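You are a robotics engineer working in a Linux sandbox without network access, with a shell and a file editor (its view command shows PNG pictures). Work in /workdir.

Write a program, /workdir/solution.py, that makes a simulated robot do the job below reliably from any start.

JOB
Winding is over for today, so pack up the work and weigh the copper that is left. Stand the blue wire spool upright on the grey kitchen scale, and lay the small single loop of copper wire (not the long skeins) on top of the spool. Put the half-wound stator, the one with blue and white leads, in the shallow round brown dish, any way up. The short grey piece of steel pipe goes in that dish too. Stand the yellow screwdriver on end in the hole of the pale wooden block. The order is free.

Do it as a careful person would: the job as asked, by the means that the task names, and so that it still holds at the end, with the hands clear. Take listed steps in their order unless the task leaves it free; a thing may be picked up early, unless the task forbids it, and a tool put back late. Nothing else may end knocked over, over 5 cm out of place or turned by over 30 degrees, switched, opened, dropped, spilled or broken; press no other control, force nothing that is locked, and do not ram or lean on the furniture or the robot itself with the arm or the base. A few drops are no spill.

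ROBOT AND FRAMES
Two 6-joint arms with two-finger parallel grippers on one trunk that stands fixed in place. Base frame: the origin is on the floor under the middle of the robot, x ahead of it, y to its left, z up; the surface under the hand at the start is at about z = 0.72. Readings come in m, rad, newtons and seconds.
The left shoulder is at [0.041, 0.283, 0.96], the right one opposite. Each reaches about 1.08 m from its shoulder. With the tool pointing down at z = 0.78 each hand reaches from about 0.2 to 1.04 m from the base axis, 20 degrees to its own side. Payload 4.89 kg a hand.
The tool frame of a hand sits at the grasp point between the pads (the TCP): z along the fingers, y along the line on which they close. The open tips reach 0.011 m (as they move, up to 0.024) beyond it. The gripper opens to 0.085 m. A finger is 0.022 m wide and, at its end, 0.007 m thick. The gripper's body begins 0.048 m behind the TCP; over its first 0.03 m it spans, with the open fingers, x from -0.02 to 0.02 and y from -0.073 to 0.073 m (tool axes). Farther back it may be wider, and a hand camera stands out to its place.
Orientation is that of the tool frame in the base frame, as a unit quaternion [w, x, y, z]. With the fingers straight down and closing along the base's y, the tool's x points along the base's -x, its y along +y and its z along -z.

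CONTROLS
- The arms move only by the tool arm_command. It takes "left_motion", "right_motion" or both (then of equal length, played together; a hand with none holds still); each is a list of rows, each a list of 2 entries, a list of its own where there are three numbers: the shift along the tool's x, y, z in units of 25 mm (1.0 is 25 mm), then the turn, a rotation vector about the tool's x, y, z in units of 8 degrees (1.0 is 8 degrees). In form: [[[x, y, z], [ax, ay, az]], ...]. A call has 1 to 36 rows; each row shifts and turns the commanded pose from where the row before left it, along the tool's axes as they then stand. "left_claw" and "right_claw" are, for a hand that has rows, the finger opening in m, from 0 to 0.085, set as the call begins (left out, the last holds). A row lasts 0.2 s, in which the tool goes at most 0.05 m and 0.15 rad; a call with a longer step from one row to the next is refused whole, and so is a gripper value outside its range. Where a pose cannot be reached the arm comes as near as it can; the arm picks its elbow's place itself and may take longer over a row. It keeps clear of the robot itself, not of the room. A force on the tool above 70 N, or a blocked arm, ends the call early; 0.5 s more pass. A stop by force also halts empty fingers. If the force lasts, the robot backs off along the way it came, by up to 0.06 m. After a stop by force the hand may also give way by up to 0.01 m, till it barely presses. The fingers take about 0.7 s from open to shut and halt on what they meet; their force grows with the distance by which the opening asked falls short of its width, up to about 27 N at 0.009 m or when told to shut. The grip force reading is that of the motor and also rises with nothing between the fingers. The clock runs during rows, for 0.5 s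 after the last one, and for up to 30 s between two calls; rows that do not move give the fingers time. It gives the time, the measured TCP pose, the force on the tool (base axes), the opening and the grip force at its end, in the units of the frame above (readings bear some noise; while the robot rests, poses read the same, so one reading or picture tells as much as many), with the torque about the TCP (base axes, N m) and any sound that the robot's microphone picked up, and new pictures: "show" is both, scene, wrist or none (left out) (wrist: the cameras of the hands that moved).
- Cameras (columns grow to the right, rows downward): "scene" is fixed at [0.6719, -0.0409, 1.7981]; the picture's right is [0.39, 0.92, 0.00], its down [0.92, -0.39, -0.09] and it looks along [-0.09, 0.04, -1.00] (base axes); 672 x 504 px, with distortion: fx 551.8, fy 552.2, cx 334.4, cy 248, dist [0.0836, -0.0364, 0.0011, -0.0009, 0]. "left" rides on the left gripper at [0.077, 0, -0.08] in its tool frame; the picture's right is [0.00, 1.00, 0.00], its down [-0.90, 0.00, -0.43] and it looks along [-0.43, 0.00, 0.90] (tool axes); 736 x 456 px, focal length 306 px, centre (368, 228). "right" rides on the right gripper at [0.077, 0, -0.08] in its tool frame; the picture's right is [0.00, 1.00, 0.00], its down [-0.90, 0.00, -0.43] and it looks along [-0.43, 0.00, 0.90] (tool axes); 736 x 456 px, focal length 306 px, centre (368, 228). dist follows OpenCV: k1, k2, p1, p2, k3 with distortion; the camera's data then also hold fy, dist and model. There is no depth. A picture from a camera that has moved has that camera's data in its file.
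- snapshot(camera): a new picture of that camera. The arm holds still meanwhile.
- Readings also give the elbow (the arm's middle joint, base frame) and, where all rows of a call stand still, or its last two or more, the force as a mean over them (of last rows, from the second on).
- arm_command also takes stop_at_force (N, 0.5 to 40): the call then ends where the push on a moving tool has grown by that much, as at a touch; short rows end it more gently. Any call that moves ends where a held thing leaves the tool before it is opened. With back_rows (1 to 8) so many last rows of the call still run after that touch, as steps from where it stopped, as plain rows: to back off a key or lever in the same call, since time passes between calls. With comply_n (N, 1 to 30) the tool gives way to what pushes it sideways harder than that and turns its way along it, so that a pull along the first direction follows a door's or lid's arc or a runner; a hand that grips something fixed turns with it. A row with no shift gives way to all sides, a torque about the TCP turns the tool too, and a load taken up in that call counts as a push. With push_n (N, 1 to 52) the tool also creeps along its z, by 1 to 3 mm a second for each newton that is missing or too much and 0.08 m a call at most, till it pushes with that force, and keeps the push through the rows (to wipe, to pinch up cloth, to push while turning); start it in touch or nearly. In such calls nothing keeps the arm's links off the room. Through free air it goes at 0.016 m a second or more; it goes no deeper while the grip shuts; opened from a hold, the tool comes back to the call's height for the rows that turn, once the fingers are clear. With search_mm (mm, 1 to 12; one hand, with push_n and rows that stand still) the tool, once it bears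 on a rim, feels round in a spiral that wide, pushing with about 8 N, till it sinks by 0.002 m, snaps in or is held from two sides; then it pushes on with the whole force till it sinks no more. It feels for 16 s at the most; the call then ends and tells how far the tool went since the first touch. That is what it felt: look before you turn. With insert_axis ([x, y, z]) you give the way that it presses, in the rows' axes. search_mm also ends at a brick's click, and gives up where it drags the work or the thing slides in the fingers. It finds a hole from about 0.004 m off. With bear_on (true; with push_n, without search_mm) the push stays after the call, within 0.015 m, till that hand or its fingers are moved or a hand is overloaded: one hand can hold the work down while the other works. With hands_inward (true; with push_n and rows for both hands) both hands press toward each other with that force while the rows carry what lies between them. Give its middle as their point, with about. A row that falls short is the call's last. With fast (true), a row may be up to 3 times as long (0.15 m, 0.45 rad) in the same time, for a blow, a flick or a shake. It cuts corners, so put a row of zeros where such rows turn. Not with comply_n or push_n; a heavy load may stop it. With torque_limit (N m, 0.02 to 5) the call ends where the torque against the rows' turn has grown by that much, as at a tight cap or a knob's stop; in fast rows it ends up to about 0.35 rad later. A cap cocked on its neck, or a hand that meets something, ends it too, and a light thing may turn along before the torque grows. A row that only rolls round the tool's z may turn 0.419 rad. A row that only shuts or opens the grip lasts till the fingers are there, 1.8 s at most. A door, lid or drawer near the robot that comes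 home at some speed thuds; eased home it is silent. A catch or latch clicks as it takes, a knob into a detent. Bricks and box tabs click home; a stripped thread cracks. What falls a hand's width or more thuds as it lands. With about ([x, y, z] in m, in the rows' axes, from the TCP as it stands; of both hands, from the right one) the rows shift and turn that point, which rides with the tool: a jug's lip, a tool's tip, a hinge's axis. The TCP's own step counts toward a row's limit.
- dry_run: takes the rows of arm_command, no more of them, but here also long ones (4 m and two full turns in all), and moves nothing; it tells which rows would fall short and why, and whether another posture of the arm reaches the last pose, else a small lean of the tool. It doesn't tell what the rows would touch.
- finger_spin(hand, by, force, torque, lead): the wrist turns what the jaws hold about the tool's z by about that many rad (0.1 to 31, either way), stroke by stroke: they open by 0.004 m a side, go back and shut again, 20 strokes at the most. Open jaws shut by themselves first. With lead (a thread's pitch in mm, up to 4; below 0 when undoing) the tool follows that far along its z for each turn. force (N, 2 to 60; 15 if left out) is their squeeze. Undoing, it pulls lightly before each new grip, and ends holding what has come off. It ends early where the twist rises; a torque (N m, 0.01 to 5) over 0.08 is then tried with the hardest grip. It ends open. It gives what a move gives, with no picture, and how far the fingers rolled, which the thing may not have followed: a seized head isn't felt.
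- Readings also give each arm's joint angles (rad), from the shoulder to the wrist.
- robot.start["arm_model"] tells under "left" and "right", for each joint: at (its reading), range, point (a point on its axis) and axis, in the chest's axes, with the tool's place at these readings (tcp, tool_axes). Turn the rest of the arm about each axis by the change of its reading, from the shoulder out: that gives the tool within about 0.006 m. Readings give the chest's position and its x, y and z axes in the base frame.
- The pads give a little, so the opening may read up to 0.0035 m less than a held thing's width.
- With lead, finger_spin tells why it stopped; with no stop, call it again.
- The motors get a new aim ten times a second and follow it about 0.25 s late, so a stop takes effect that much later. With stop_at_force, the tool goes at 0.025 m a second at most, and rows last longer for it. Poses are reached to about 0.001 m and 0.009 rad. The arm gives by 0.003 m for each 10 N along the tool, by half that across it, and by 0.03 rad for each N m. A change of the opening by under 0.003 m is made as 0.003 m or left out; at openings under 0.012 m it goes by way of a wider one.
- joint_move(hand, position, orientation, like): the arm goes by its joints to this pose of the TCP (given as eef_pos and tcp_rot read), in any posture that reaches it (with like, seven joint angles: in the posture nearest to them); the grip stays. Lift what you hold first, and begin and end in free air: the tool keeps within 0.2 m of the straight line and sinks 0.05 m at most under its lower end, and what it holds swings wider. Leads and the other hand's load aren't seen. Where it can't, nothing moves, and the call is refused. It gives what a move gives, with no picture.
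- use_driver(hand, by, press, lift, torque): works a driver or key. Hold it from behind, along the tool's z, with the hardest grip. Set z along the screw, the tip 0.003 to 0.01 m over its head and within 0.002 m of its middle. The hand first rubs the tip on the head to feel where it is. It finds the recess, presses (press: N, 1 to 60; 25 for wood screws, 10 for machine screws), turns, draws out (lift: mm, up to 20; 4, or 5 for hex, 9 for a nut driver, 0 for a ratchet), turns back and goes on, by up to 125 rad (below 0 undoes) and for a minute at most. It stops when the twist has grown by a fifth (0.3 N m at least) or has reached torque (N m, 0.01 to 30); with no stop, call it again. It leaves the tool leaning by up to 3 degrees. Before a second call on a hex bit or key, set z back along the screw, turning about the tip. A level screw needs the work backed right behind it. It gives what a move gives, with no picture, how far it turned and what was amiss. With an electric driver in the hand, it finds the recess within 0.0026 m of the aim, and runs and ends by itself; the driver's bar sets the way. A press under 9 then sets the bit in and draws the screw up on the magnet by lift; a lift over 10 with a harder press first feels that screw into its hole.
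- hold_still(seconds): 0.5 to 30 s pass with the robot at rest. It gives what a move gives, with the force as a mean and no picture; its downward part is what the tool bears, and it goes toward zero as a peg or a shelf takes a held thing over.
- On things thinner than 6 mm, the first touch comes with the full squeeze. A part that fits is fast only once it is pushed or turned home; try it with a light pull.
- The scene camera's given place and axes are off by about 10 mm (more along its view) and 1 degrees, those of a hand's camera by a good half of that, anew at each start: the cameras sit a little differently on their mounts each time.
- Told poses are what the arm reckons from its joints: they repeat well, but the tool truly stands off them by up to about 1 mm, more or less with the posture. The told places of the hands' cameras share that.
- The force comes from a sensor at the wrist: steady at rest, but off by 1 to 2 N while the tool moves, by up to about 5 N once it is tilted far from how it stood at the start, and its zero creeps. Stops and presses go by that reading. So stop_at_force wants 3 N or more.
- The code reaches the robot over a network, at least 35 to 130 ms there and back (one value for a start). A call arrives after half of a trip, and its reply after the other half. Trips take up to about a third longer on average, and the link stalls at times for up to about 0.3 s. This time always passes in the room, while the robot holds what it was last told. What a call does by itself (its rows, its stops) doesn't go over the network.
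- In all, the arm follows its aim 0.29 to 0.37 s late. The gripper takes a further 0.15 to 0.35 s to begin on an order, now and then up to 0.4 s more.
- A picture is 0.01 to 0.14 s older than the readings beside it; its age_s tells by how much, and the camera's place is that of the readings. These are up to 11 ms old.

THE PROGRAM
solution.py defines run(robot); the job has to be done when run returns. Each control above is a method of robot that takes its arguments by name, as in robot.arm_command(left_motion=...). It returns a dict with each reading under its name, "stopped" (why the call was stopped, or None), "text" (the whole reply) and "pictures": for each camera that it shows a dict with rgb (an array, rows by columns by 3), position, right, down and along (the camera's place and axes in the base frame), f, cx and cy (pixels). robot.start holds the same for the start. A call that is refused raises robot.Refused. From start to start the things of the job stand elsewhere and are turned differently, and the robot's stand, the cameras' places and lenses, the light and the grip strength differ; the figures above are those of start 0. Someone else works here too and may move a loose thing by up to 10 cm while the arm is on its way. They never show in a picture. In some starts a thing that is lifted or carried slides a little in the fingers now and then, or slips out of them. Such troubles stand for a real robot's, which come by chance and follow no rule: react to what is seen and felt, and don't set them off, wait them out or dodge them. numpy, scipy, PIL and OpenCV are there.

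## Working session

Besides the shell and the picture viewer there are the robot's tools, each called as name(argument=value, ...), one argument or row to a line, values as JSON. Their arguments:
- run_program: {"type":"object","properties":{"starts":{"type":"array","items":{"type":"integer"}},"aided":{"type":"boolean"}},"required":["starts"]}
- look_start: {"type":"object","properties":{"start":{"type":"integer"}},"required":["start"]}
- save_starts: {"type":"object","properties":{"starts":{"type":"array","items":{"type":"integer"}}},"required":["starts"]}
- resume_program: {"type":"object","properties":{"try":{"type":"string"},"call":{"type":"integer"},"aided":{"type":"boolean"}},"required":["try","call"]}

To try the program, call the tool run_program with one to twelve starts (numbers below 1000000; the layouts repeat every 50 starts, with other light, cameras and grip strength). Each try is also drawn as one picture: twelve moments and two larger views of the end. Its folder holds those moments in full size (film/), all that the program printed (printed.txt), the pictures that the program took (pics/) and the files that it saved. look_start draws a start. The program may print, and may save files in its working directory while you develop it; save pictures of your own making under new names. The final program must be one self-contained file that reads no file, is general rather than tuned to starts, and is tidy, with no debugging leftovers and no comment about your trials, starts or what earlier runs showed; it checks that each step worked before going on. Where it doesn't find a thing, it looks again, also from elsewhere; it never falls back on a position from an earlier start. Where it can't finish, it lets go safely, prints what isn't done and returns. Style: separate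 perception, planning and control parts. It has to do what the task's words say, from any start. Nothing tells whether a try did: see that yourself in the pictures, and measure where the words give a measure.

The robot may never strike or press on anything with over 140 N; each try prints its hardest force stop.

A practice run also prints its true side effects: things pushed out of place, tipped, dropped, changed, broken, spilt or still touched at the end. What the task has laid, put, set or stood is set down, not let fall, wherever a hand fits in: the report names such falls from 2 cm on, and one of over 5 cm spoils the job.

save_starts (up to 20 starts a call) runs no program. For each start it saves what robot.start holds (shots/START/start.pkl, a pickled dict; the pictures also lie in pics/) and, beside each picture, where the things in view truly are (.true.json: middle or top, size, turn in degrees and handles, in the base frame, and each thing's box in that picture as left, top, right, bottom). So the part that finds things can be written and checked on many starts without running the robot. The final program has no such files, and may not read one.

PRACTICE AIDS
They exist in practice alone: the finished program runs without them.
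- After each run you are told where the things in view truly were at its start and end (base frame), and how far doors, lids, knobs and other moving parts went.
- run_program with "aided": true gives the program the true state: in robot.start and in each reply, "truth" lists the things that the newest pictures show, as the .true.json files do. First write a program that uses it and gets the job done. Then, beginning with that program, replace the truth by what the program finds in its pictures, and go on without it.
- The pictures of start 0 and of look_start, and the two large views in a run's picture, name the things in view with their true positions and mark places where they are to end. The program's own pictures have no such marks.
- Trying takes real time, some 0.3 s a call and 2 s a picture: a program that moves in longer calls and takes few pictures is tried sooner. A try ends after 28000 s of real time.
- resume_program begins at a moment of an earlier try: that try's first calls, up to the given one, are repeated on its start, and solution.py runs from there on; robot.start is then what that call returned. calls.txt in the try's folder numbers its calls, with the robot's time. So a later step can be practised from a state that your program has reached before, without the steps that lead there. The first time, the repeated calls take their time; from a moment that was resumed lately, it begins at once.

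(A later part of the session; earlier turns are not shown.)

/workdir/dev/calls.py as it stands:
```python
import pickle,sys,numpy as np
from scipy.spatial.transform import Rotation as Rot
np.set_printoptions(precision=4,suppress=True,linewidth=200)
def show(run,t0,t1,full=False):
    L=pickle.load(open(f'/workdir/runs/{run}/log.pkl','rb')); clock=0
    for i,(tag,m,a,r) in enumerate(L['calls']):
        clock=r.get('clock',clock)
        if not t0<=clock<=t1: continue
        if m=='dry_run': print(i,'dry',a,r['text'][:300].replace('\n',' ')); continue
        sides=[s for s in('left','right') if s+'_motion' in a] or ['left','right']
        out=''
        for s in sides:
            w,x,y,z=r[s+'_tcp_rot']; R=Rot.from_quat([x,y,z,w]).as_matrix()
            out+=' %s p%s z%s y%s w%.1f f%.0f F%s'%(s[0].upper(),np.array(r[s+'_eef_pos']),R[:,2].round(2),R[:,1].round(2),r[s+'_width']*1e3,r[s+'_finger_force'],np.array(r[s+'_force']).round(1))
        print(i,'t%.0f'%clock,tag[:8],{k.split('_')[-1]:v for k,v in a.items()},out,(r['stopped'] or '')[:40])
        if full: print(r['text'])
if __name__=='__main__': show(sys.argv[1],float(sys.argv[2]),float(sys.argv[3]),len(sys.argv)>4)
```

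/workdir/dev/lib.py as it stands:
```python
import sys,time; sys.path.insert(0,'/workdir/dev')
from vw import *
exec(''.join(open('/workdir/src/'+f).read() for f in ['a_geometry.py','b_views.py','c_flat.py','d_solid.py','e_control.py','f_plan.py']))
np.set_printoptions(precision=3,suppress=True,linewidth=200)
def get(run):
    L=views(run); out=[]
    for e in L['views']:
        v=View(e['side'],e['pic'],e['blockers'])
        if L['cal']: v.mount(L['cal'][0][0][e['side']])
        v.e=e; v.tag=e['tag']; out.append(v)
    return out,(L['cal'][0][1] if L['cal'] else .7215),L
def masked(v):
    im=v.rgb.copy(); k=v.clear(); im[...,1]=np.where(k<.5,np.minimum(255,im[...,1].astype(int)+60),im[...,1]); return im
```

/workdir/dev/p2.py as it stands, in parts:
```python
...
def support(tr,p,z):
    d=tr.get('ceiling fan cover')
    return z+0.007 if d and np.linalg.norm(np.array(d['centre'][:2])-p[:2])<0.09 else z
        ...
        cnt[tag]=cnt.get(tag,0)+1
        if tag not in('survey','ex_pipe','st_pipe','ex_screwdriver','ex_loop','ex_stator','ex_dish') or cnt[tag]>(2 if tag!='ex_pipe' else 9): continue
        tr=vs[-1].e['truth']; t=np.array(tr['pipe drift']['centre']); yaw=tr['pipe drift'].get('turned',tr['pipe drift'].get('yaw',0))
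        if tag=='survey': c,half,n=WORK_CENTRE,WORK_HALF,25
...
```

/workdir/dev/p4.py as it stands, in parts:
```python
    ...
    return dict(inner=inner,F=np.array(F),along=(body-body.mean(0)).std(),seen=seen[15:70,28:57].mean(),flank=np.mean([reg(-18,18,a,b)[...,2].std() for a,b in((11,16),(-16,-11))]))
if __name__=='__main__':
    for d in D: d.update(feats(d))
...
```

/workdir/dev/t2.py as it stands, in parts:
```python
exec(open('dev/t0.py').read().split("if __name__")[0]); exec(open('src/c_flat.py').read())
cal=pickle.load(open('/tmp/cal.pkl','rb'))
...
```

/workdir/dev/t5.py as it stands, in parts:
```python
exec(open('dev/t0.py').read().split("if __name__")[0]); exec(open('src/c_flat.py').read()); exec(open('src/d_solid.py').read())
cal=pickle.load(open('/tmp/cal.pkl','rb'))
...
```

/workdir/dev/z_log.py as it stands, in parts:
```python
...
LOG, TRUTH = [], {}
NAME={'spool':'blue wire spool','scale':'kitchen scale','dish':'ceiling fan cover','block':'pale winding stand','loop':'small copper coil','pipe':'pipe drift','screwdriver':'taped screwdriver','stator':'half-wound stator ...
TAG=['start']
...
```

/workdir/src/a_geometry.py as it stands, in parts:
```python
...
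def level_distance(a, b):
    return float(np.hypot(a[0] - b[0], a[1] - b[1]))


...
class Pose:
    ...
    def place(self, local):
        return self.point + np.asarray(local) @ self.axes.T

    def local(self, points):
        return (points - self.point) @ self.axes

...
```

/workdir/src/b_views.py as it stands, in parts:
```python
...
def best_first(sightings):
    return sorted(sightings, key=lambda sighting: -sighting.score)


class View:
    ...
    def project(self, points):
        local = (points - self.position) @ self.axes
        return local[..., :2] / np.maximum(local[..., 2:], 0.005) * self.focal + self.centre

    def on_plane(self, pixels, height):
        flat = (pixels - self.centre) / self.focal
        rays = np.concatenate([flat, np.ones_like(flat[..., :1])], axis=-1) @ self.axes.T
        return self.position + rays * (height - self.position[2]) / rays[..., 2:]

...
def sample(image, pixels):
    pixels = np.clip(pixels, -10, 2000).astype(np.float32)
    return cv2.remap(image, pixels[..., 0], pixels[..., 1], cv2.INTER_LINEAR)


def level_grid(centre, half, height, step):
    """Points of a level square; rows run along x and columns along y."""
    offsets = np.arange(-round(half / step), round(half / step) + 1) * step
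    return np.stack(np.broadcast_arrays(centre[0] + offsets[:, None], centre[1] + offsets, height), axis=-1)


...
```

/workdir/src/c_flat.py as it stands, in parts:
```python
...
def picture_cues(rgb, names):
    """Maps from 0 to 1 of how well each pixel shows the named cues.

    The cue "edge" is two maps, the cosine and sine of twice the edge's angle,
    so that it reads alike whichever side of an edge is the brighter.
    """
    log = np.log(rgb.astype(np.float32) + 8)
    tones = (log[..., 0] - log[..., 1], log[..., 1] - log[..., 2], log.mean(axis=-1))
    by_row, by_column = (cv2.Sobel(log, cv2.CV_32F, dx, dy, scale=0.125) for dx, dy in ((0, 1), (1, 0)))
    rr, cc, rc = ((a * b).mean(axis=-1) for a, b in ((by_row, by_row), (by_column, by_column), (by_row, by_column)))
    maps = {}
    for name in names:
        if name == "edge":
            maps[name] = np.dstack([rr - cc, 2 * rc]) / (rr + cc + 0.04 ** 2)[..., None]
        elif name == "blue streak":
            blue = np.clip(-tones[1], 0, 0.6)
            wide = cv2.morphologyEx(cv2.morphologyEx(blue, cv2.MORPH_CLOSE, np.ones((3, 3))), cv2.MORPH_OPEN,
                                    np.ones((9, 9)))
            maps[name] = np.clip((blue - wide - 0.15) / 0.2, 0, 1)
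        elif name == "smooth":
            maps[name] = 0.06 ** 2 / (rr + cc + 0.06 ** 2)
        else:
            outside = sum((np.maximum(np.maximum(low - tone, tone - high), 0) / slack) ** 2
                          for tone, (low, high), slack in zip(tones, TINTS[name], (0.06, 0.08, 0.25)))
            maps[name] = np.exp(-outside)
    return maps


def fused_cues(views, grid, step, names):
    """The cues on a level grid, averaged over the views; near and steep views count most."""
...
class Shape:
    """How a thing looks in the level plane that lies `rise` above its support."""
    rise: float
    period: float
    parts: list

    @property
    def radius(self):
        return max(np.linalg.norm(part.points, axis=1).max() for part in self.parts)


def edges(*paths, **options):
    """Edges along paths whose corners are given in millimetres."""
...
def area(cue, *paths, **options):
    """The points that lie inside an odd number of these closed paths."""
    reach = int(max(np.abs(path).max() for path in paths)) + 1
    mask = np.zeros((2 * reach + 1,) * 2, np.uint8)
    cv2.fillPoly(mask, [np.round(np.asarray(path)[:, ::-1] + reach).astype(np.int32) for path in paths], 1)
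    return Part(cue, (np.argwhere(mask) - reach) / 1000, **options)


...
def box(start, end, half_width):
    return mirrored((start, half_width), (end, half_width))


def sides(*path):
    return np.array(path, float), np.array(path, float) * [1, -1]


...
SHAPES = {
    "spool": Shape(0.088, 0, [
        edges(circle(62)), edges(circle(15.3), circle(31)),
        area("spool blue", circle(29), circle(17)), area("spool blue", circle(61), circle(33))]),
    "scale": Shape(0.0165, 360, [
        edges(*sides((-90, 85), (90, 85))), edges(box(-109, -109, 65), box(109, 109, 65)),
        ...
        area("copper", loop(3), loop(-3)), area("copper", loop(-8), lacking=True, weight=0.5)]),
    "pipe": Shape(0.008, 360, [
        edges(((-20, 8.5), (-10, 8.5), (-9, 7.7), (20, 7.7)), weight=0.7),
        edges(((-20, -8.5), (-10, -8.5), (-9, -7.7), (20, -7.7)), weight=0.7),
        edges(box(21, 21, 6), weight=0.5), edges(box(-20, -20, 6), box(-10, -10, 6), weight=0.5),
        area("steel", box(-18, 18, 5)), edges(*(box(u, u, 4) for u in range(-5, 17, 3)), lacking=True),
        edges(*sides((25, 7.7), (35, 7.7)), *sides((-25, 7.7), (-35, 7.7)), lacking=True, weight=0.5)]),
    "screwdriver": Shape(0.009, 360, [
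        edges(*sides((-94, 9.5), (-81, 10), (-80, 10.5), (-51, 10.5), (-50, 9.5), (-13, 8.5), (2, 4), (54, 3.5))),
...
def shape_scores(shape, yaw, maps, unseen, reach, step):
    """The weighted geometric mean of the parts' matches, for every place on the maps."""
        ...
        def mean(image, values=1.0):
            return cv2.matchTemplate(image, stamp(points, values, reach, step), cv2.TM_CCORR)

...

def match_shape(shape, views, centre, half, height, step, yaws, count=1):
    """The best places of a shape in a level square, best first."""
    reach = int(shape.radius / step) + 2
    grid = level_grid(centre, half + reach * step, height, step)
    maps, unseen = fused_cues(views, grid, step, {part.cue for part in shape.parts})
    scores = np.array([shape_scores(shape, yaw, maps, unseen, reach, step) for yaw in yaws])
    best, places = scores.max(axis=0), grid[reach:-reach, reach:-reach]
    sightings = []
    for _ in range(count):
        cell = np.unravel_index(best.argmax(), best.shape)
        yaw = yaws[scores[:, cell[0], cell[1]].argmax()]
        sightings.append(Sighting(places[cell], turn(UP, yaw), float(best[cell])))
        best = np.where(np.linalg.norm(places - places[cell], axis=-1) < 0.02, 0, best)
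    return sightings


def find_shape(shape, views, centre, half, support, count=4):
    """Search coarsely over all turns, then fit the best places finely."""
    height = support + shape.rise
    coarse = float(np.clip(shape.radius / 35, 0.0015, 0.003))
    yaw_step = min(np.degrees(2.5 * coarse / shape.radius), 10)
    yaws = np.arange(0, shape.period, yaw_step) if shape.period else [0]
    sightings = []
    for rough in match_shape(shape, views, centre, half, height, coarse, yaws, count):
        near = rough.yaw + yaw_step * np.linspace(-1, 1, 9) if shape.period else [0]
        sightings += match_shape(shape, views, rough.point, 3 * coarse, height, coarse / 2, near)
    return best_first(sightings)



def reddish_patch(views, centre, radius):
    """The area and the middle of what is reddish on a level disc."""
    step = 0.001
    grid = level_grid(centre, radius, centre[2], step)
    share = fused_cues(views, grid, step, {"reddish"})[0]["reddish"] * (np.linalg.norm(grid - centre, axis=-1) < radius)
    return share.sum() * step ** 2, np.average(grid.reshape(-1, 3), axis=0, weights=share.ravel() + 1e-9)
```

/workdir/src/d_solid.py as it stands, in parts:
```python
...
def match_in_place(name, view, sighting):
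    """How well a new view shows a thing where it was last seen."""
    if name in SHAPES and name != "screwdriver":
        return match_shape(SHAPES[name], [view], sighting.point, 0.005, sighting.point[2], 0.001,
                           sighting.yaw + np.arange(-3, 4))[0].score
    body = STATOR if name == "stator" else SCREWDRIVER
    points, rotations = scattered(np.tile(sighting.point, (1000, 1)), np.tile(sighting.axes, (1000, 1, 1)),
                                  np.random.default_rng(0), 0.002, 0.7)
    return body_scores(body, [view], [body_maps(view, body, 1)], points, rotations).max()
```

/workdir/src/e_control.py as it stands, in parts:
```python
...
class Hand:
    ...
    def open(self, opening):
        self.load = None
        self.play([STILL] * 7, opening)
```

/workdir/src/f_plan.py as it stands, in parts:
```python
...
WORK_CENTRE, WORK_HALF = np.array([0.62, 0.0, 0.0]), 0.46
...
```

```bash
cd /workdir; for r in runs/025_*; do echo "== $r"; cat $r/printed.txt | cut -c1-900; done
```

```text
== runs/025_start15
table 0.7218
dish 0.75(1,-1) pipe 0.68(211,434) Setback with the pipe: no hand reaches it.
dish 0.74(1,-1) pipe 0.68(211,436) Setback with the pipe: no hand reaches it.
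dish 0.74(1,-1) pipe 0.67(211,437) Setback with the pipe: no hand reaches it.
dish 0.74(1,-1) pipe 0.67(211,437) Setback with the pipe: no hand reaches it.
dish 0.74(1,-1) pipe 0.68(211,437) Setback with the pipe: no hand reaches it.
dish 0.74(1,-1) pipe 0.68(211,437) Setback with the pipe: no hand reaches it.
=> False t216
dish 0.74(1,-1) stator 0.64(1,1,1) in:0.52 L w12.8 Setback with the stator: its way was barred.
While putting the stator back, it slipped out of the fingers.
dish 0.74(1,-1) stator 0.58(1,0,2) stator 0.62(1,-0,3) in:0.56 L w12.8 in:0.67 dz3 stator 0.55(0,1,1) => True t364
scale 0.77(1,1) spool 0.74(1,1) in:0.74 L w54.1 Setback with the spool: it slipped out of the fingers.
scale 0.73(-1,-1) spool 0.56(8,0) spool 0.60(8,0) in:0.56 L w56.3 in:0.59 dz-3 spool 0.72(0,-0) => True t580
spool 0.72(0,-0) loop 0.66(3,-0) in:0.72 L w32.0 in:0.50 dz-2 spool 0.55(0,-0) red1477 => True t668
block 0.75(1,-0) screwdriver 0.81(-1,-1,2) in:0.79 R w18.2 held 0.52(-0,-1,2) dz1 stand 0.54 28 => True t761
stator 0.54(0,1,2) => True t769
spool 0.56(0,-0) => True t784
spool 0.55(0,-0) red1478 => True t795
Not done: the pipe in the dish.
== runs/025_start17
table 0.7228
dish 0.77(0,1) pipe 0.73(1,0) in:0.66 R w16.0 in:0.66 dz-0 pipe NONE pipe 0.57(541,-50) pipe 0.58(613,-100) The pipe has not ended where it should.
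dish 0.77(-1,1) pipe 0.58(593,-186) pipe NONE Looking over the bench for the pipe.
pipe 0.57(389,-292) pipe NONE pipe NONE pipe NONE Looking over the bench for the pipe.
pipe 0.67(558,-398) Setback with the pipe: no hand reaches it.
dish 0.77(-1,1) pipe 0.59(683,-274) pipe 0.64(680,-264) Setback with the pipe: no hand reaches it.
dish 0.77(-1,1) pipe 0.59(675,-232) Setback with the pipe: no hand reaches it.
dish 0.77(-1,1) pipe 0.57(616,-213) pipe 0.58(663,-214) Setback with the pipe: no hand reaches it.
dish 0.77(-1,1) pipe 0.57(615,-194) pipe 0.56(616,-210) Setback with the pipe: no hand reaches it.
=> False t448
dish 0.78(-1,1) stator 0.69(0,2,1) in:0.61 L w12.9 in:0.66 dz-0 stator 0.62(0,2,2) => True t530
scale 0.77(1,1) spool 0.73(-1,2) in:0.73 L w53.0 in:0.60 dz-0 spool 0.69(0,1) => True t656
spool 0.70(0,1) loop 0.70(1,1) in:0.74 L w33.3 in:0.51 dz-3 spool 0.69(-1,1) red0 The loop has not ended where it should.
spool 0.70(-1,1) loop NONE loop NONE Looking over the bench for the loop.
loop NONE loop NONE loop NONE Looking over the bench for the loop.
loop NONE loop NONE loop NONE Setback with the loop: the loop was not found.
=> False t964
block 0.76(-1,1) screwdriver 0.83(-3,-0,2) in:0.77 R w18.4 held 0.56(-0,0,1) held 0.57(-0,1,2) dz1 stand 0.57 30 => True t1051
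stator 0.63(0,1,3) => True t1059
spool 0.70(-1,1) => True t1074
Not done: the pipe in the dish, the wire loop on the spool.
== runs/025_start52
table 0.7218
dish 0.74(-0,1) pipe 0.69(2,0) in:0.68 R w16.1 in:0.63 dz-2 pipe 0.61(-1,0) => True t161
dish 0.74(1,-1) stator 0.69(1,2,2) in:0.61 L w12.7 Setback with the stator: its way was barred.
While putting the stator back, it slipped out of the fingers.
dish 0.74(1,-1) stator NONE stator NONE Looking over the bench for the stator.
stator NONE stator NONE stator NONE Looking over the bench for the stator.
stator NONE stator NONE stator NONE Setback with the stator: the stator was not found.
=> False t439
scale 0.78(1,1) spool 0.72(-1,0) in:0.73 L w53.3 in:0.60 dz-1 spool 0.71(-1,1) => True t562
spool 0.72(-1,1) loop 0.68(2,-1) in:0.71 L w32.0 in:0.48 dz-2 spool 0.56(-1,1) red1510 => True t650
block 0.77(2,1) screwdriver 0.83(-2,-1,0) in:0.79 R w18.5 held 0.48(0,0,1) held 0.48(1,-1,-1) dz-1 stand 0.56 28 => True t741
spool 0.56(-1,-0) => True t751
spool 0.56(0,-0) red1514 => True t761
Not done: the stator in the dish.
== runs/025_start53
table 0.7220
dish 0.71(1,0) pipe 0.69(0,-0) in:0.68 R w16.0 in:0.55 dz-0 pipe 0.57(0,4) => True t163
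dish 0.71(1,0) stator 0.69(0,1,1) in:0.62 L w12.7 in:0.64 dz-0 stator 0.69(-1,0,2) => True t254
scale 0.78(1,-1) spool 0.72(-1,-0) in:0.71 L w53.2 in:0.60 dz0 spool 0.70(-0,1) => True t388
spool 0.71(-0,-0) loop 0.67(1,-1) in:0.70 L w33.3 Setback with the loop: the fingers did not keep it.
spool 0.71(-0,-0) loop 0.60(1,-1) in:0.64 L w33.6 in:0.49 dz-2 spool 0.56(-0,-0) red1555 => True t537
block 0.77(-1,1) screwdriver 0.82(-3,-0,-0) in:0.77 R w18.4 Setback with the screwdriver: it slipped out of the fingers.
block 0.77(-1,1) screwdriver 0.81(-1,-0,-1) in:0.75 R w18.4 held 0.49(0,0,0) held 0.51(-0,1,0) dz-1 stand 0.57 28 => True t675
stator 0.62(-1,-0,3) => True t689
spool 0.56(-0,-0) => True t709
spool 0.56(-0,-0) red1536 => True t720
The job is done.
== runs/025_start54
table 0.7222
dish 0.75(1,0) pipe 0.65(207,430) pipe 0.67(207,431) Setback with the pipe: no hand reaches it.
dish 0.75(1,0) pipe 0.67(208,433) Setback with the pipe: no hand reaches it.
dish 0.75(1,0) pipe 0.66(209,434) Setback with the pipe: no hand reaches it.
dish 0.75(1,0) pipe 0.67(209,434) Setback with the pipe: no hand reaches it.
dish 0.76(1,0) pipe 0.66(209,434) Setback with the pipe: no hand reaches it.
dish 0.75(1,0) pipe 0.66(208,434) Setback with the pipe: no hand reaches it.
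=> False t221
dish 0.75(1,0) stator 0.64(0,1,2) in:0.49 L w12.8 in:0.67 dz1 stator 0.61(0,1,2) => True t301
scale 0.77(-1,1) spool 0.74(-0,1) in:0.73 L w53.6 in:0.60 dz1 spool 0.72(-0,-0) => True t422
spool 0.72(-0,1) loop 0.68(1,-1) in:0.71 L w30.7 in:0.50 dz-3 spool 0.55(-0,1) red1525 => True t511
block 0.77(-0,-0) screwdriver 0.81(-2,-1,2) in:0.79 R w18.4 held 0.48(-1,-1,2) held 0.45(-4,0,-2) held 0.49(-1,-0,1) held 0.49(-1,-1,2) dz1 stand 0.54 28 => True t612
stator 0.58(0,1,2) => True t620
spool 0.55(-0,1) => True t634
spool 0.55(-0,-0) red1506 => True t645
Not done: the pipe in the dish.
== runs/025_start55
table 0.7210
dish 0.73(-0,-0) pipe NONE pipe NONE Looking over the bench for the pipe.
pipe 0.60(-0,0) in:0.68 R w15.9 in:0.67 dz1 pipe 0.57(-2,0) => True t229
dish 0.74(-0,-0) stator 0.64(-1,2,1) Setback with the stator: no hand reaches it.
dish 0.74(-0,-0) stator 0.65(-0,2,1) Setback with the stator: no hand reaches it.
dish 0.74(-0,-0) stator 0.65(-1,2,1) Setback with the stator: no hand reaches it.
dish 0.74(-0,-0) stator 0.63(-1,2,2) Setback with the stator: no hand reaches it.
dish 0.74(-0,-0) stator 0.64(-0,1,-0) Setback with the stator: no hand reaches it.
dish 0.74(-0,-0) stator 0.63(-0,2,-1) Setback with the stator: no hand reaches it.
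=> False t404
scale 0.78(-1,0) spool 0.75(-1,1) in:0.74 L w54.0 Setback with the spool: something was in the way.
scale 0.78(-1,0) spool 0.74(-1,1) in:0.74 L w54.0 in:0.61 dz-1 spool 0.72(-1,1) => True t609
spool 0.72(-1,1) loop 0.69(1,-1) in:0.71 L w32.7 in:0.54 dz-2 spool 0.73(-1,1) red0 The loop has not ended where it should.
spool 0.73(-1,1) loop NONE loop 0.56(-1,0) in:0.59 L w32.7 in:0.53 dz-2 spool 0.57(-1,1) red1403 => True t791
block 0.76(-1,1) screwdriver 0.83(-3,-0,-1) in:0.78 R w18.3 held 0.48(-1,0,-1) dz-1 stand 0.55 28 => True t874
spool 0.57(-1,1) => True t883
spool 0.57(-1,1) red1377 => True t894
Not done: the stator in the dish.
== runs/025_start56
table 0.7215
dish 0.74(-0,0) pipe 0.67(0,-0) in:0.74 R w16.0 in:0.68 dz-2 pipe 0.57(2,1) => True t169
dish 0.75(-0,0) stator 0.71(1,2,1) in:0.57 L w12.9 in:0.68 dz0 stator 0.62(-0,0,1) => True t262
scale 0.78(0,-1) spool 0.74(-1,-0) in:0.73 L w53.5 in:0.60 dz-1 spool 0.71(0,0) => True t401
spool 0.72(0,0) loop 0.66(2,-1) in:0.69 L w30.5 in:0.49 dz-2 spool 0.54(0,0) red1580 => True t494
block 0.77(-0,-0) screwdriver 0.84(-2,-1,-0) in:0.79 R w17.9 held 0.49(0,0,-0) dz-1 stand 0.54 28 => True t581
stator 0.61(-0,-0,2) => True t596
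spool 0.54(0,0) => True t614
spool 0.55(0,0) red1581 => True t625
The job is done.
== runs/025_start58
table 0.7212
dish 0.73(1,-1) pipe 0.62(0,1) in:0.71 R w16.0 in:0.68 dz2 pipe NONE pipe NONE Looking over the bench for the pipe.
pipe NONE pipe NONE pipe 0.63(615,361) pipe 0.65(616,362) The pipe has not ended where it should.
dish 0.73(-0,-1) pipe 0.66(621,366) Setback with the pipe: no hand reaches it.
dish 0.73(1,-1) pipe 0.66(621,368) Setback with the pipe: no hand reaches it.
dish 0.74(-0,-1) pipe 0.68(621,367) Setback with the pipe: no hand reaches it.
dish 0.73(1,-1) pipe 0.67(621,367) Setback with the pipe: no hand reaches it.
dish 0.74(1,-1) pipe 0.67(621,368) Setback with the pipe: no hand reaches it.
=> False t399
dish 0.73(-0,-1) stator 0.67(0,2,1) in:0.59 L w12.9 in:0.66 dz8 stator 0.61(0,1,1) => True t482
scale 0.77(-1,1) spool 0.75(0,1) in:0.74 L w54.4 Setback with the spool: something was in the way.
scale 0.77(-1,1) spool 0.75(0,1) in:0.73 L w54.1 in:0.61 dz-1 spool 0.72(-0,1) => True t701
spool 0.73(-0,1) loop 0.65(2,-0) in:0.70 L w32.0 in:0.53 dz-2 spool 0.57(-0,0) red1361 => True t788
block 0.77(-0,1) screwdriver 0.82(-2,-0,-1) in:0.79 R w18.4 held 0.47(1,0,0) dz-0 stand 0.54 28 => True t883
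stator 0.61(1,1,1) => True t891
spool 0.57(-0,1) => True t909
spool 0.57(-0,1) red1362 => True t919
Not done: the pipe in the dish.
== runs/025_start59
table 0.7222
dish 0.76(-1,-2) pipe 0.57(1,-2) in:0.77 R w15.9 in:0.69 dz-0 pipe 0.66(-1,-1) => True t169
dish 0.75(-1,-2) stator 0.67(-0,-1,2) in:0.59 L w12.8 in:0.72 dz-0 stator 0.61(-1,-2,1) => True t254
scale 0.79(-1,-2) spool 0.72(-1,-2) in:0.73 L w53.6 in:0.59 dz-0 spool 0.67(-2,-1) => True t378
spool 0.68(-2,-1) loop 0.69(1,-3) in:0.70 L w29.6 in:0.48 dz-2 spool 0.51(-2,-1) red1633 => True t469
block 0.77(-0,-1) screwdriver 0.87(-2,-2,-0) in:0.78 R w18.4 held 0.50(-1,-0,0) dz-1 stand 0.59 28 => True t553
stator 0.63(-1,-2,3) => True t562
spool 0.51(-2,-1) => True t575
spool 0.51(-2,-1) red1628 => True t586
The job is done.
== runs/025_start61
table 0.7224
dish 0.75(-0,1) pipe 0.61(7,-1) in:0.75 R w16.0 in:0.63 dz-6 pipe 0.66(-1,0) => True t170
dish 0.75(-0,-1) stator 0.70(1,1,3) in:0.58 L w12.8 in:0.69 dz1 stator 0.61(1,-0,4) => True t257
scale 0.79(-1,1) spool 0.74(-0,1) in:0.74 L w53.1 in:0.59 dz-1 spool 0.71(-1,-0) => True t390
spool 0.72(-1,-0) loop 0.68(2,0) in:0.69 L w33.3 in:0.49 dz-3 spool 0.55(-1,-0) red1466 => True t481
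block 0.79(1,1) screwdriver 0.87(-2,-1,1) in:0.80 R w18.2 held 0.49(0,0,-0) dz-2 stand 0.58 30 => True t574
stator 0.60(0,-0,3) => True t582
spool 0.55(-1,-0) => True t599
spool 0.56(-1,-0) red1493 => True t609
The job is done.
== runs/025_start64
table 0.7221
dish 0.73(0,-0) pipe 0.65(221,439) Setback with the pipe: no hand reaches it.
dish 0.73(0,-0) pipe 0.65(221,441) Setback with the pipe: no hand reaches it.
dish 0.73(0,-0) pipe 0.66(221,441) Setback with the pipe: no hand reaches it.
dish 0.73(0,-0) pipe 0.65(221,441) Setback with the pipe: no hand reaches it.
dish 0.73(0,-0) pipe 0.66(221,441) Setback with the pipe: no hand reaches it.
dish 0.73(0,-0) pipe 0.66(222,441) Setback with the pipe: no hand reaches it.
=> False t213
dish 0.73(0,-0) stator 0.68(1,2,2) in:0.54 L w12.7 in:0.69 dz1 stator 0.70(1,0,3) => True t291
scale 0.77(0,-1) spool 0.75(0,2) in:0.75 L w54.0 Setback with the spool: it is caught on something.
scale 0.77(0,-1) spool 0.75(-0,1) in:0.75 L w53.6 in:0.59 dz0 spool 0.73(1,0) => True t501
spool 0.72(1,0) loop 0.66(3,-1) in:0.69 L w29.5 in:0.51 dz-2 spool 0.55(1,0) red1552 => True t587
block 0.77(1,-0) screwdriver 0.84(-2,-1,1) in:0.78 R w18.4 held 0.55(-0,0,1) dz-0 stand 0.55 28 => True t669
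stator 0.68(0,0,3) => True t682
spool 0.55(1,0) => True t699
spool 0.56(1,0) red1566 => True t710
Not done: the pipe in the dish.
== runs/025_start72
table 0.7218
dish 0.75(-1,-0) pipe 0.62(8,-2) in:0.72 R w16.1 in:0.66 dz-3 pipe 0.68(-0,-0) => True t171
dish 0.75(-1,-2) stator 0.68(0,-0,1) in:0.60 L w12.9 Setback with the stator: its way was barred.
While putting the stator back, it slipped out of the fingers.
dish 0.75(-1,-0) stator 0.67(0,-1,2) stator 0.66(-0,-1,1) in:0.54 L w12.9 in:0.70 dz1 stator 0.63(-0,-0,2) => True t331
scale 0.79(-1,-1) spool 0.75(-0,-1) in:0.74 L w53.9 in:0.61 dz-1 spool 0.71(0,-0) => True t456
spool 0.72(0,-0) loop 0.67(2,-1) in:0.68 L w31.8 in:0.52 dz-2 spool 0.56(0,-0) red1443 => True t547
block 0.78(-0,-0) screwdriver 0.86(-2,-2,-0) in:0.79 R w18.5 held 0.62(-0,-0,1) held 0.63(-1,0,0) dz-0 stand 0.59 28 => True t634
stator 0.62(-0,-0,2) => True t643
spool 0.56(0,-0) => True t659
spool 0.56(0,-0) red1448 => True t670
The job is done.
```

```bash
cd /workdir; python3 - <<'E'
p='src/c_flat.py'; s=open(p).read()
a=s.index('    "pipe": Shape(0.008'); b=s.index('    "screwdriver": Shape(')
s=s[:a]+'''    "pipe": Shape(0.008, 360, [
        *map(edges, sides((-19, 8.2), (-13, 8.2), (-12, 7.5), (20, 7.3))),
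        edges(box(-20, -20, 5)), edges(box(21.5, 21.5, 5)), edges(box(-12.7, -12.7, 5), weight=0.5),
        edges(*sides((-8, 2), (18, 2)), *sides((-8, 4.5), (18, 4.5))), area("steel", box(-18, 18, 5)),
        edges(*sides((25, 7.5), (35, 7.5)), lacking=True), edges(*sides((-24, 8), (-34, 8)), lacking=True)]),
'''+s[b:]
s=s.replace('''def match_shape(shape, views, centre, half, height, step, yaws, count=1):
    """The best places of a shape in a level square, best first."""''','''def match_shape(shape, views, centre, half, height, step, yaws, count=1, partly_hidden=False):
    """The best places of a shape in a level square, best first. Unless it may be hidden, unseen parts count against it."""''')
s=s.replace("shape_scores(shape, yaw, maps, unseen, reach, step) for yaw in yaws","shape_scores(shape, yaw, maps, unseen * partly_hidden, reach, step) for yaw in yaws")
s=s.replace("    return best_first(sightings)\n\n\n\ndef reddish","    return best_first(sightings)\n\n\ndef reddish")
open(p,'w').write(s)
p='src/d_solid.py'; s=open(p).read()
s=s.replace("sighting.yaw + np.arange(-3, 4))[0].score","sighting.yaw + np.arange(-3, 4), partly_hidden=True)[0].score")
open(p,'w').write(s)
E
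cat > dev/q1.py <<'E'
# re-runs a flat finder on logged view sets; prints true score / best false score
import sys,glob,os; sys.path.insert(0,'dev')
from lib import *
NAME={'spool':'blue wire spool','scale':'kitchen scale','dish':'ceiling fan cover','block':'pale winding stand','loop':'small copper coil','pipe':'pipe drift','screwdriver':'taped screwdriver','stator':'half-wound stator'}
def sets(V):
    i=0
    while i<len(V):
        t=V[i].tag
        if t=='survey': n=12 if i+11<len(V) and all(v.tag=='survey' for v in V[i:i+12]) else 6
        elif t.startswith('ex_'): n=3
        else: n=1
        yield t,i,V[i:i+n]; i+=n
def sup(tr,p,z):
    d=tr.get('ceiling fan cover')
    return z+0.007 if d and np.linalg.norm(np.array(d['centre'][:2])-p[:2])<0.09 else z
if __name__=='__main__':
  name=sys.argv[1]
  for run in sys.argv[2:]:
    V,z,L=get(run); cnt={}; out=[]
    for tag,i,vs in sets(V):
        cnt[tag]=cnt.get(tag,0)+1
        if tag not in('survey','ex_'+name,'st_'+name,'ex_screwdriver','ex_loop','ex_stator') or cnt[tag]>(6 if tag.endswith(name) else 2 if tag=='survey' else 1): continue
        tr=vs[-1].e['truth']; t=np.array(tr[NAME[name]]['centre'])
        c,half,n=(WORK_CENTRE,WORK_HALF,8) if tag=='survey' else (vs[len(vs)//2].on_plane(vs[0].centre-[0,75],z),0.125,4)
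        S=[q for q in find_shape(SHAPES[name],vs,c,half,z if tag=='survey' else sup(tr,c,z),n) if np.hypot(*q.point[:2])<1.04]
        T=[q for q in S if level_distance(q.point,t)<0.012]; F=[q for q in S if level_distance(q.point,t)>0.022]
        inside=np.abs(t-c)[:2].max()<half
        out.append('%s:%s/%s'%(tag[:6],'%.2f(%.0f)'%(T[0].score,level_distance(T[0].point,t)*1e3) if T else 'MISS' if inside else '-','%.2f'%F[0].score+('@%.2f,%.2f'%tuple(F[0].point[:2]) if F[0].score>.47 else '') if F else '-'))
    print(run[9:],' '.join(out).replace('0.','.'),flush=True)
E
cd runs; A=$(ls -d 025_* 024_*); cd ..; set -- $A; (OMP_NUM_THREADS=1 python3 dev/q1.py pipe $1 $2 $3 $4 $5 $6 $7 > /tmp/a.txt &  OMP_NUM_THREADS=1 python3 dev/q1.py pipe $8 $9 ${10} ${11} ${12} ${13} ${14} > /tmp/b.txt; wait); cat /tmp/a.txt /tmp/b.txt
```

```text
0 survey:.61(1)/.49@.87,.33 ex_pip:.64(0)/.39 st_pip:.63(2)/.43 ex_pip:.73(1)/.38 ex_sta:-/.44 ex_loo:-/.33 survey:.58(2)/.52@.39,.29 ex_scr:-/.47@.64,-.10
1 survey:.59(1)/.53@.93,.37 ex_pip:.66(1)/.41 st_pip:.66(2)/.43 ex_pip:.70(1)/.38 ex_sta:-/.43 ex_loo:-/.36 survey:.51(3)/.47@.46,.35 ex_scr:-/.45
15 survey:.52(1)/.46 ex_pip:-/.51@.95,.19 ex_pip:-/.49@.95,.19 ex_pip:-/.48@.94,.21 ex_pip:-/.48@.95,.21 ex_pip:-/.49@.95,.19 ex_pip:-/.48@.95,.19 ex_sta:-/.41 ex_loo:-/.39 ex_scr:-/.46
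17 survey:.62(1)/.47 ex_pip:.71(1)/.43 st_pip:.66(3)/.47@.86,.01 ex_pip:.71(0)/.39 ex_pip:-/.42 ex_pip:-/.43 ex_pip:-/.44 ex_pip:-/.42 survey:.49(2)/.41 ex_sta:-/.42 ex_loo:-/.35 ex_scr:-/.44
52 survey:.57(3)/.50@.93,.32 ex_pip:.65(2)/.42 st_pip:.65(3)/.43 ex_pip:.71(1)/.42 ex_sta:-/.42 survey:.46(1)/.49@.93,.38 ex_loo:-/.41 ex_scr:-/.47@.69,-.05
53 survey:.59(0)/.42 ex_pip:.67(1)/.44 st_pip:.67(1)/.52@.88,-.00 ex_pip:.66(1)/.41 ex_sta:-/.44 ex_loo:-/.35 ex_scr:-/.47
54 survey:.58(1)/.44 ex_pip:-/.54@.95,.19 ex_pip:-/.54@.95,.19 ex_pip:-/.54@.95,.19 ex_pip:-/.54@.95,.19 ex_pip:-/.53@.95,.19 ex_pip:-/.55@.95,.19 ex_sta:-/.41 ex_loo:-/.39 ex_scr:-/.45
55 survey:.61(1)/.43 ex_pip:.61(1)/.44 ex_pip:.56(1)/.45 survey:.61(1)/.44 ex_pip:.64(1)/.42 st_pip:.68(2)/.46 ex_pip:.71(2)/.43 ex_sta:-/.43 ex_loo:-/.41 ex_scr:-/.46
56 survey:.60(1)/.53@.80,.32 ex_pip:.63(1)/.43 st_pip:.66(3)/.52@.76,.01 ex_pip:.71(1)/.38 ex_sta:-/.42 ex_loo:-/.37 ex_scr:-/.48@.59,-.10
58 survey:.56(0)/.45 ex_pip:.63(1)/.43 st_pip:.68(2)/.51@.83,.05 ex_pip:.67(0)/.40 ex_pip:-/.44 survey:.53(2)/.45 ex_pip:-/.39 ex_pip:.69(1)/.40 ex_pip:-/.53@.95,.19 ex_sta:-/.41 ex_loo:-/.38 ex_scr:-/.47@.64,-.05
59 survey:.63(2)/.44 ex_pip:.58(9)/.45 st_pip:.68(3)/.49@.83,-.00 ex_pip:.72(1)/.36 ex_sta:-/.42 ex_loo:-/.33 ex_scr:-/.45
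61 survey:.57(0)/.48@.89,.30 ex_pip:.59(9)/.45 st_pip:.69(2)/.49@.83,.05 ex_pip:.72(0)/.41 ex_sta:-/.47@.82,-.04 ex_loo:-/.35 ex_scr:-/.43
64 survey:.56(1)/.51@.59,.27 ex_pip:-/.50@.90,.14 ex_pip:-/.50@.90,.14 ex_pip:-/.50@.90,.14 ex_pip:-/.49@.90,.14 ex_pip:-/.50@.90,.14 ex_pip:-/.48@.90,.14 ex_sta:-/.42 ex_loo:-/.37 ex_scr:-/.47@.59,-.10
72 survey:.59(1)/.46 ex_pip:.62(1)/.45 st_pip:.69(2)/.51@.83,.00 ex_pip:.73(0)/.42 ex_sta:-/.42 ex_loo:-/.35 ex_scr:-/.48@.64,-.10
```

```bash
cd /workdir; python3 - <<'E'
p='src/c_flat.py'; s=open(p).read()
s=s.replace('''        elif name == "smooth":''','''        elif name == "brightness":
            maps[name] = tones[2]
        elif name == "smooth":''')
s=s.replace('''def reddish_patch(''','''def find_pipe(views, centre, half, support, count=4):
    """Other things share its outline, but they do not look the same all along their length."""
    sightings = find_shape(SHAPES["pipe"], views, centre, half, support, count)
    for sighting in sightings:
        tube = sighting.place(level_grid([0.005, 0], 0.012, 0, 0.001)[:, 7:-7])
        brightness = fused_cues(views, tube, 0.001, {"brightness"})[0]["brightness"]
        sighting.score /= 1 + ((brightness - brightness.mean(axis=0)).std() / 0.15) ** 4
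    return best_first(sightings)


def reddish_patch(''')
open(p,'w').write(s)
E
cat > /tmp/t.py <<'E'
import sys; sys.path.insert(0,'dev')
from q1 import *
ims=[]
for run in ('025_start59','025_start61'):
    V,z,L=get(run); tag,i,vs=next(s for s in sets(V) if s[0]=='ex_pipe'); t=np.array(vs[-1].e['truth']['pipe drift']['centre']); print(vs[-1].e['truth']['pipe drift'])
    sh=SHAPES['pipe']
    q=find_pipe(vs,t,.05,z)[0]; print(q.score,q.yaw,q.local(t))
    for y in (q.yaw,q.yaw+180):
        r=match_shape(sh,vs,t,.003,z+.008,.00075,y+np.arange(-6,7,2))[0]; print(r.score,r.yaw,r.local(t))
    g=r.place(level_grid([0,0],.04,0,.0004))
    ims+=[sample(v.rgb,v.project(g)) for v in vs]
cv2.imwrite('/tmp/m.png',np.hstack(ims)[...,::-1])
E
python3 /tmp/t.py
```

```text
{'name': 'pipe drift', 'centre': [0.842, -0.119, 0.729], 'size': [0.04, 0.017, 0.017], 'yaw': -9.0, 'tilt': 22, 'foot_top_z': [0.718, 0.741]}
0.5752839 170.18439897998198 [ 0.009 -0.001 -0.001]
0.4854189157485962 170.18439897998198 [ 0.002 -0.002 -0.001]
0.5814527273178101 -9.815601020018002 [-0.     0.001 -0.001]
{'name': 'pipe drift', 'centre': [0.842, -0.069, 0.729], 'size': [0.04, 0.017, 0.017], 'yaw': -9.0, 'tilt': 22, 'foot_top_z': [0.718, 0.741]}
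0.5891681 168.66489541766072 [ 0.008  0.    -0.001]
0.49378687143325806 172.66489541766072 [ 0.001  0.    -0.001]
0.6103047728538513 -9.33510458233928 [ 0.     0.    -0.001]
```

View /tmp/m.png

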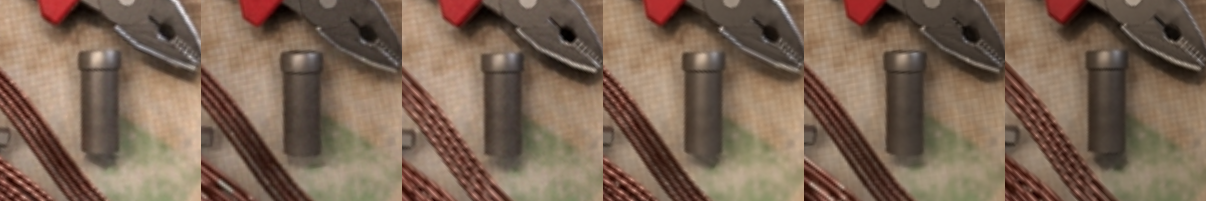

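```bash
cd /workdir; python3 - <<'E'
p='src/c_flat.py'; s=open(p).read()
s=s.replace('''        near = rough.yaw + yaw_step * np.linspace(-1, 1, 9) if shape.period else [0]
        sightings += match_shape(shape, views, rough.point, 3 * coarse, height, coarse / 2, near)''','''        near = [rough.yaw + end + yaw_step * k / 4 for end in range(0, shape.period, 180) for k in range(-4, 5)]
        sightings += match_shape(shape, views, rough.point, 0.011, height, coarse / 2, near or [0])''')
s=s.replace('"""Search coarsely over all turns, then fit the best places finely."""','"""Search coarsely over all turns, then fit the best places finely, either end first."""')
s=s.replace("    period: float\n","    period: int\n")
open(p,'w').write(s)
E
python3 /tmp/t.py | grep -v name; python3 dev/calls.py 025_start52 215 250 | cut -c1-230
```

```text
0.5770832 -11.335104582339309 [-0.     0.001 -0.001]
0.5832195281982422 -9.335104582339309 [-0.001  0.001 -0.001]
0.48576611280441284 170.6648954176607 [ 0.002 -0.002 -0.001]
0.61103064 -8.296097457696696 [ 0.     0.    -0.001]
0.6137167811393738 -8.296097457696694 [ 0.     0.    -0.001]
0.4963001608848572 171.7039025423033 [ 0.001  0.    -0.001]
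58 t217 ex_dish {'motion': 17, 'claw': 0.085}  L p[0.4202 0.0331 0.9996] z[ 0.09 -0.13 -0.99] y[ 0.82  0.57 -0.  ] w85.3 f0 F[0.3 0.6 0. ] 
59 t220 ex_dish {'motion': 11, 'claw': 0.085}  L p[ 0.465  -0.0032  1.0021] z[-0.08  0.   -1.  ] y[-0.  1.  0.] w85.3 f0 F[-0.2  0.1  0.6] 
60 t223 ex_dish {'motion': 11, 'claw': 0.085}  L p[ 0.4199 -0.0372  0.9994] z[ 0.09  0.12 -0.99] y[-0.82  0.57 -0.  ] w85.3 f0 F[ 1.4 -0.6  0.5] 
61 t227 ex_stato {'motion': 18, 'claw': 0.085}  L p[0.8704 0.1114 0.9909] z[ 0.09 -0.13 -0.99] y[ 0.82  0.57 -0.  ] w85.3 f0 F[-0.5  0.  -0.2] 
62 t229 ex_stato {'motion': 11, 'claw': 0.085}  L p[0.8908 0.1031 0.9904] z[ 0.02 -0.04 -1.  ] y[ 0.45  0.89 -0.02] w85.3 f0 F[ 0.7  0.5 -0.1] 
63 t232 ex_stato {'motion': 14, 'claw': 0.085}  L p[0.8706 0.0775 0.9913] z[ 0.09  0.13 -0.99] y[-0.82  0.57  0.  ] w85.3 f0 F[ 1.1 -0.2  0.5] 
64 t239 ex_stato {'motion': 18, 'claw': 0.085}  L p[0.8595 0.1003 0.9909] z[ 0.09 -0.13 -0.99] y[ 0.82  0.57 -0.01] w85.3 f0 F[-0.3  0.  -0.1] 
65 t241 ex_stato {'motion': 11, 'claw': 0.085}  L p[0.8825 0.0913 0.9899] z[ 0.01 -0.04 -1.  ] y[ 0.38  0.92 -0.03] w85.3 f0 F[-0.1 -0.7  0.1] 
66 t245 ex_stato {'motion': 14, 'claw': 0.085}  L p[0.8589 0.0669 0.9914] z[ 0.09  0.13 -0.99] y[-0.82  0.57 -0.  ] w85.3 f0 F[0.3 0.1 0.2] 
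```

```bash
cd /workdir; cat > /tmp/t2.py <<'E'
import sys; sys.path.insert(0,'dev')
from q1 import *
ims=[]
for run,k in (('025_start52',0),('025_start52',1),('025_start15',1),('025_start72',1)):
    V,z,L=get(run); S=[s for s in sets(V) if s[0]=='ex_stator']; tag,i,vs=S[k]; tr=vs[-1].e['truth']['half-wound stator']; t=np.array(tr['centre']); print(run,k,i,tr)
    for v in vs:
        c=v.project(t).astype(int); im=cv2.copyMakeBorder(v.rgb,150,150,150,150,0)[c[1]+30:c[1]+270,c[0]+30:c[0]+270]; ims.append(cv2.resize(im,None,fx=1.3,fy=1.3,interpolation=cv2.INTER_CUBIC))
cv2.imwrite('/tmp/m.png',np.vstack([np.hstack(ims[:6]),np.hstack(ims[6:])])[...,::-1])
E
python3 /tmp/t2.py
```

```text
025_start52 0 26 {'name': 'half-wound stator', 'centre': [0.87, 0.082, 0.778], 'size': [0.102, 0.102, 0.12], 'yaw': -91.0, 'tilt': 24, 'foot_top_z': [0.693, 0.862]}
025_start52 1 33 {'name': 'half-wound stator', 'centre': [0.866, 0.046, 0.779], 'size': [0.102, 0.102, 0.12], 'yaw': -95.0, 'tilt': 21, 'foot_top_z': [0.698, 0.86]}
025_start15 1 58 {'name': 'half-wound stator', 'centre': [0.687, 0.031, 0.779], 'size': [0.102, 0.102, 0.12], 'yaw': -101.0, 'tilt': 21, 'foot_top_z': [0.698, 0.86]}
025_start72 1 33 {'name': 'half-wound stator', 'centre': [0.697, -0.011, 0.779], 'size': [0.102, 0.102, 0.12], 'yaw': -94.0, 'tilt': 21, 'foot_top_z': [0.698, 0.86]}
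```

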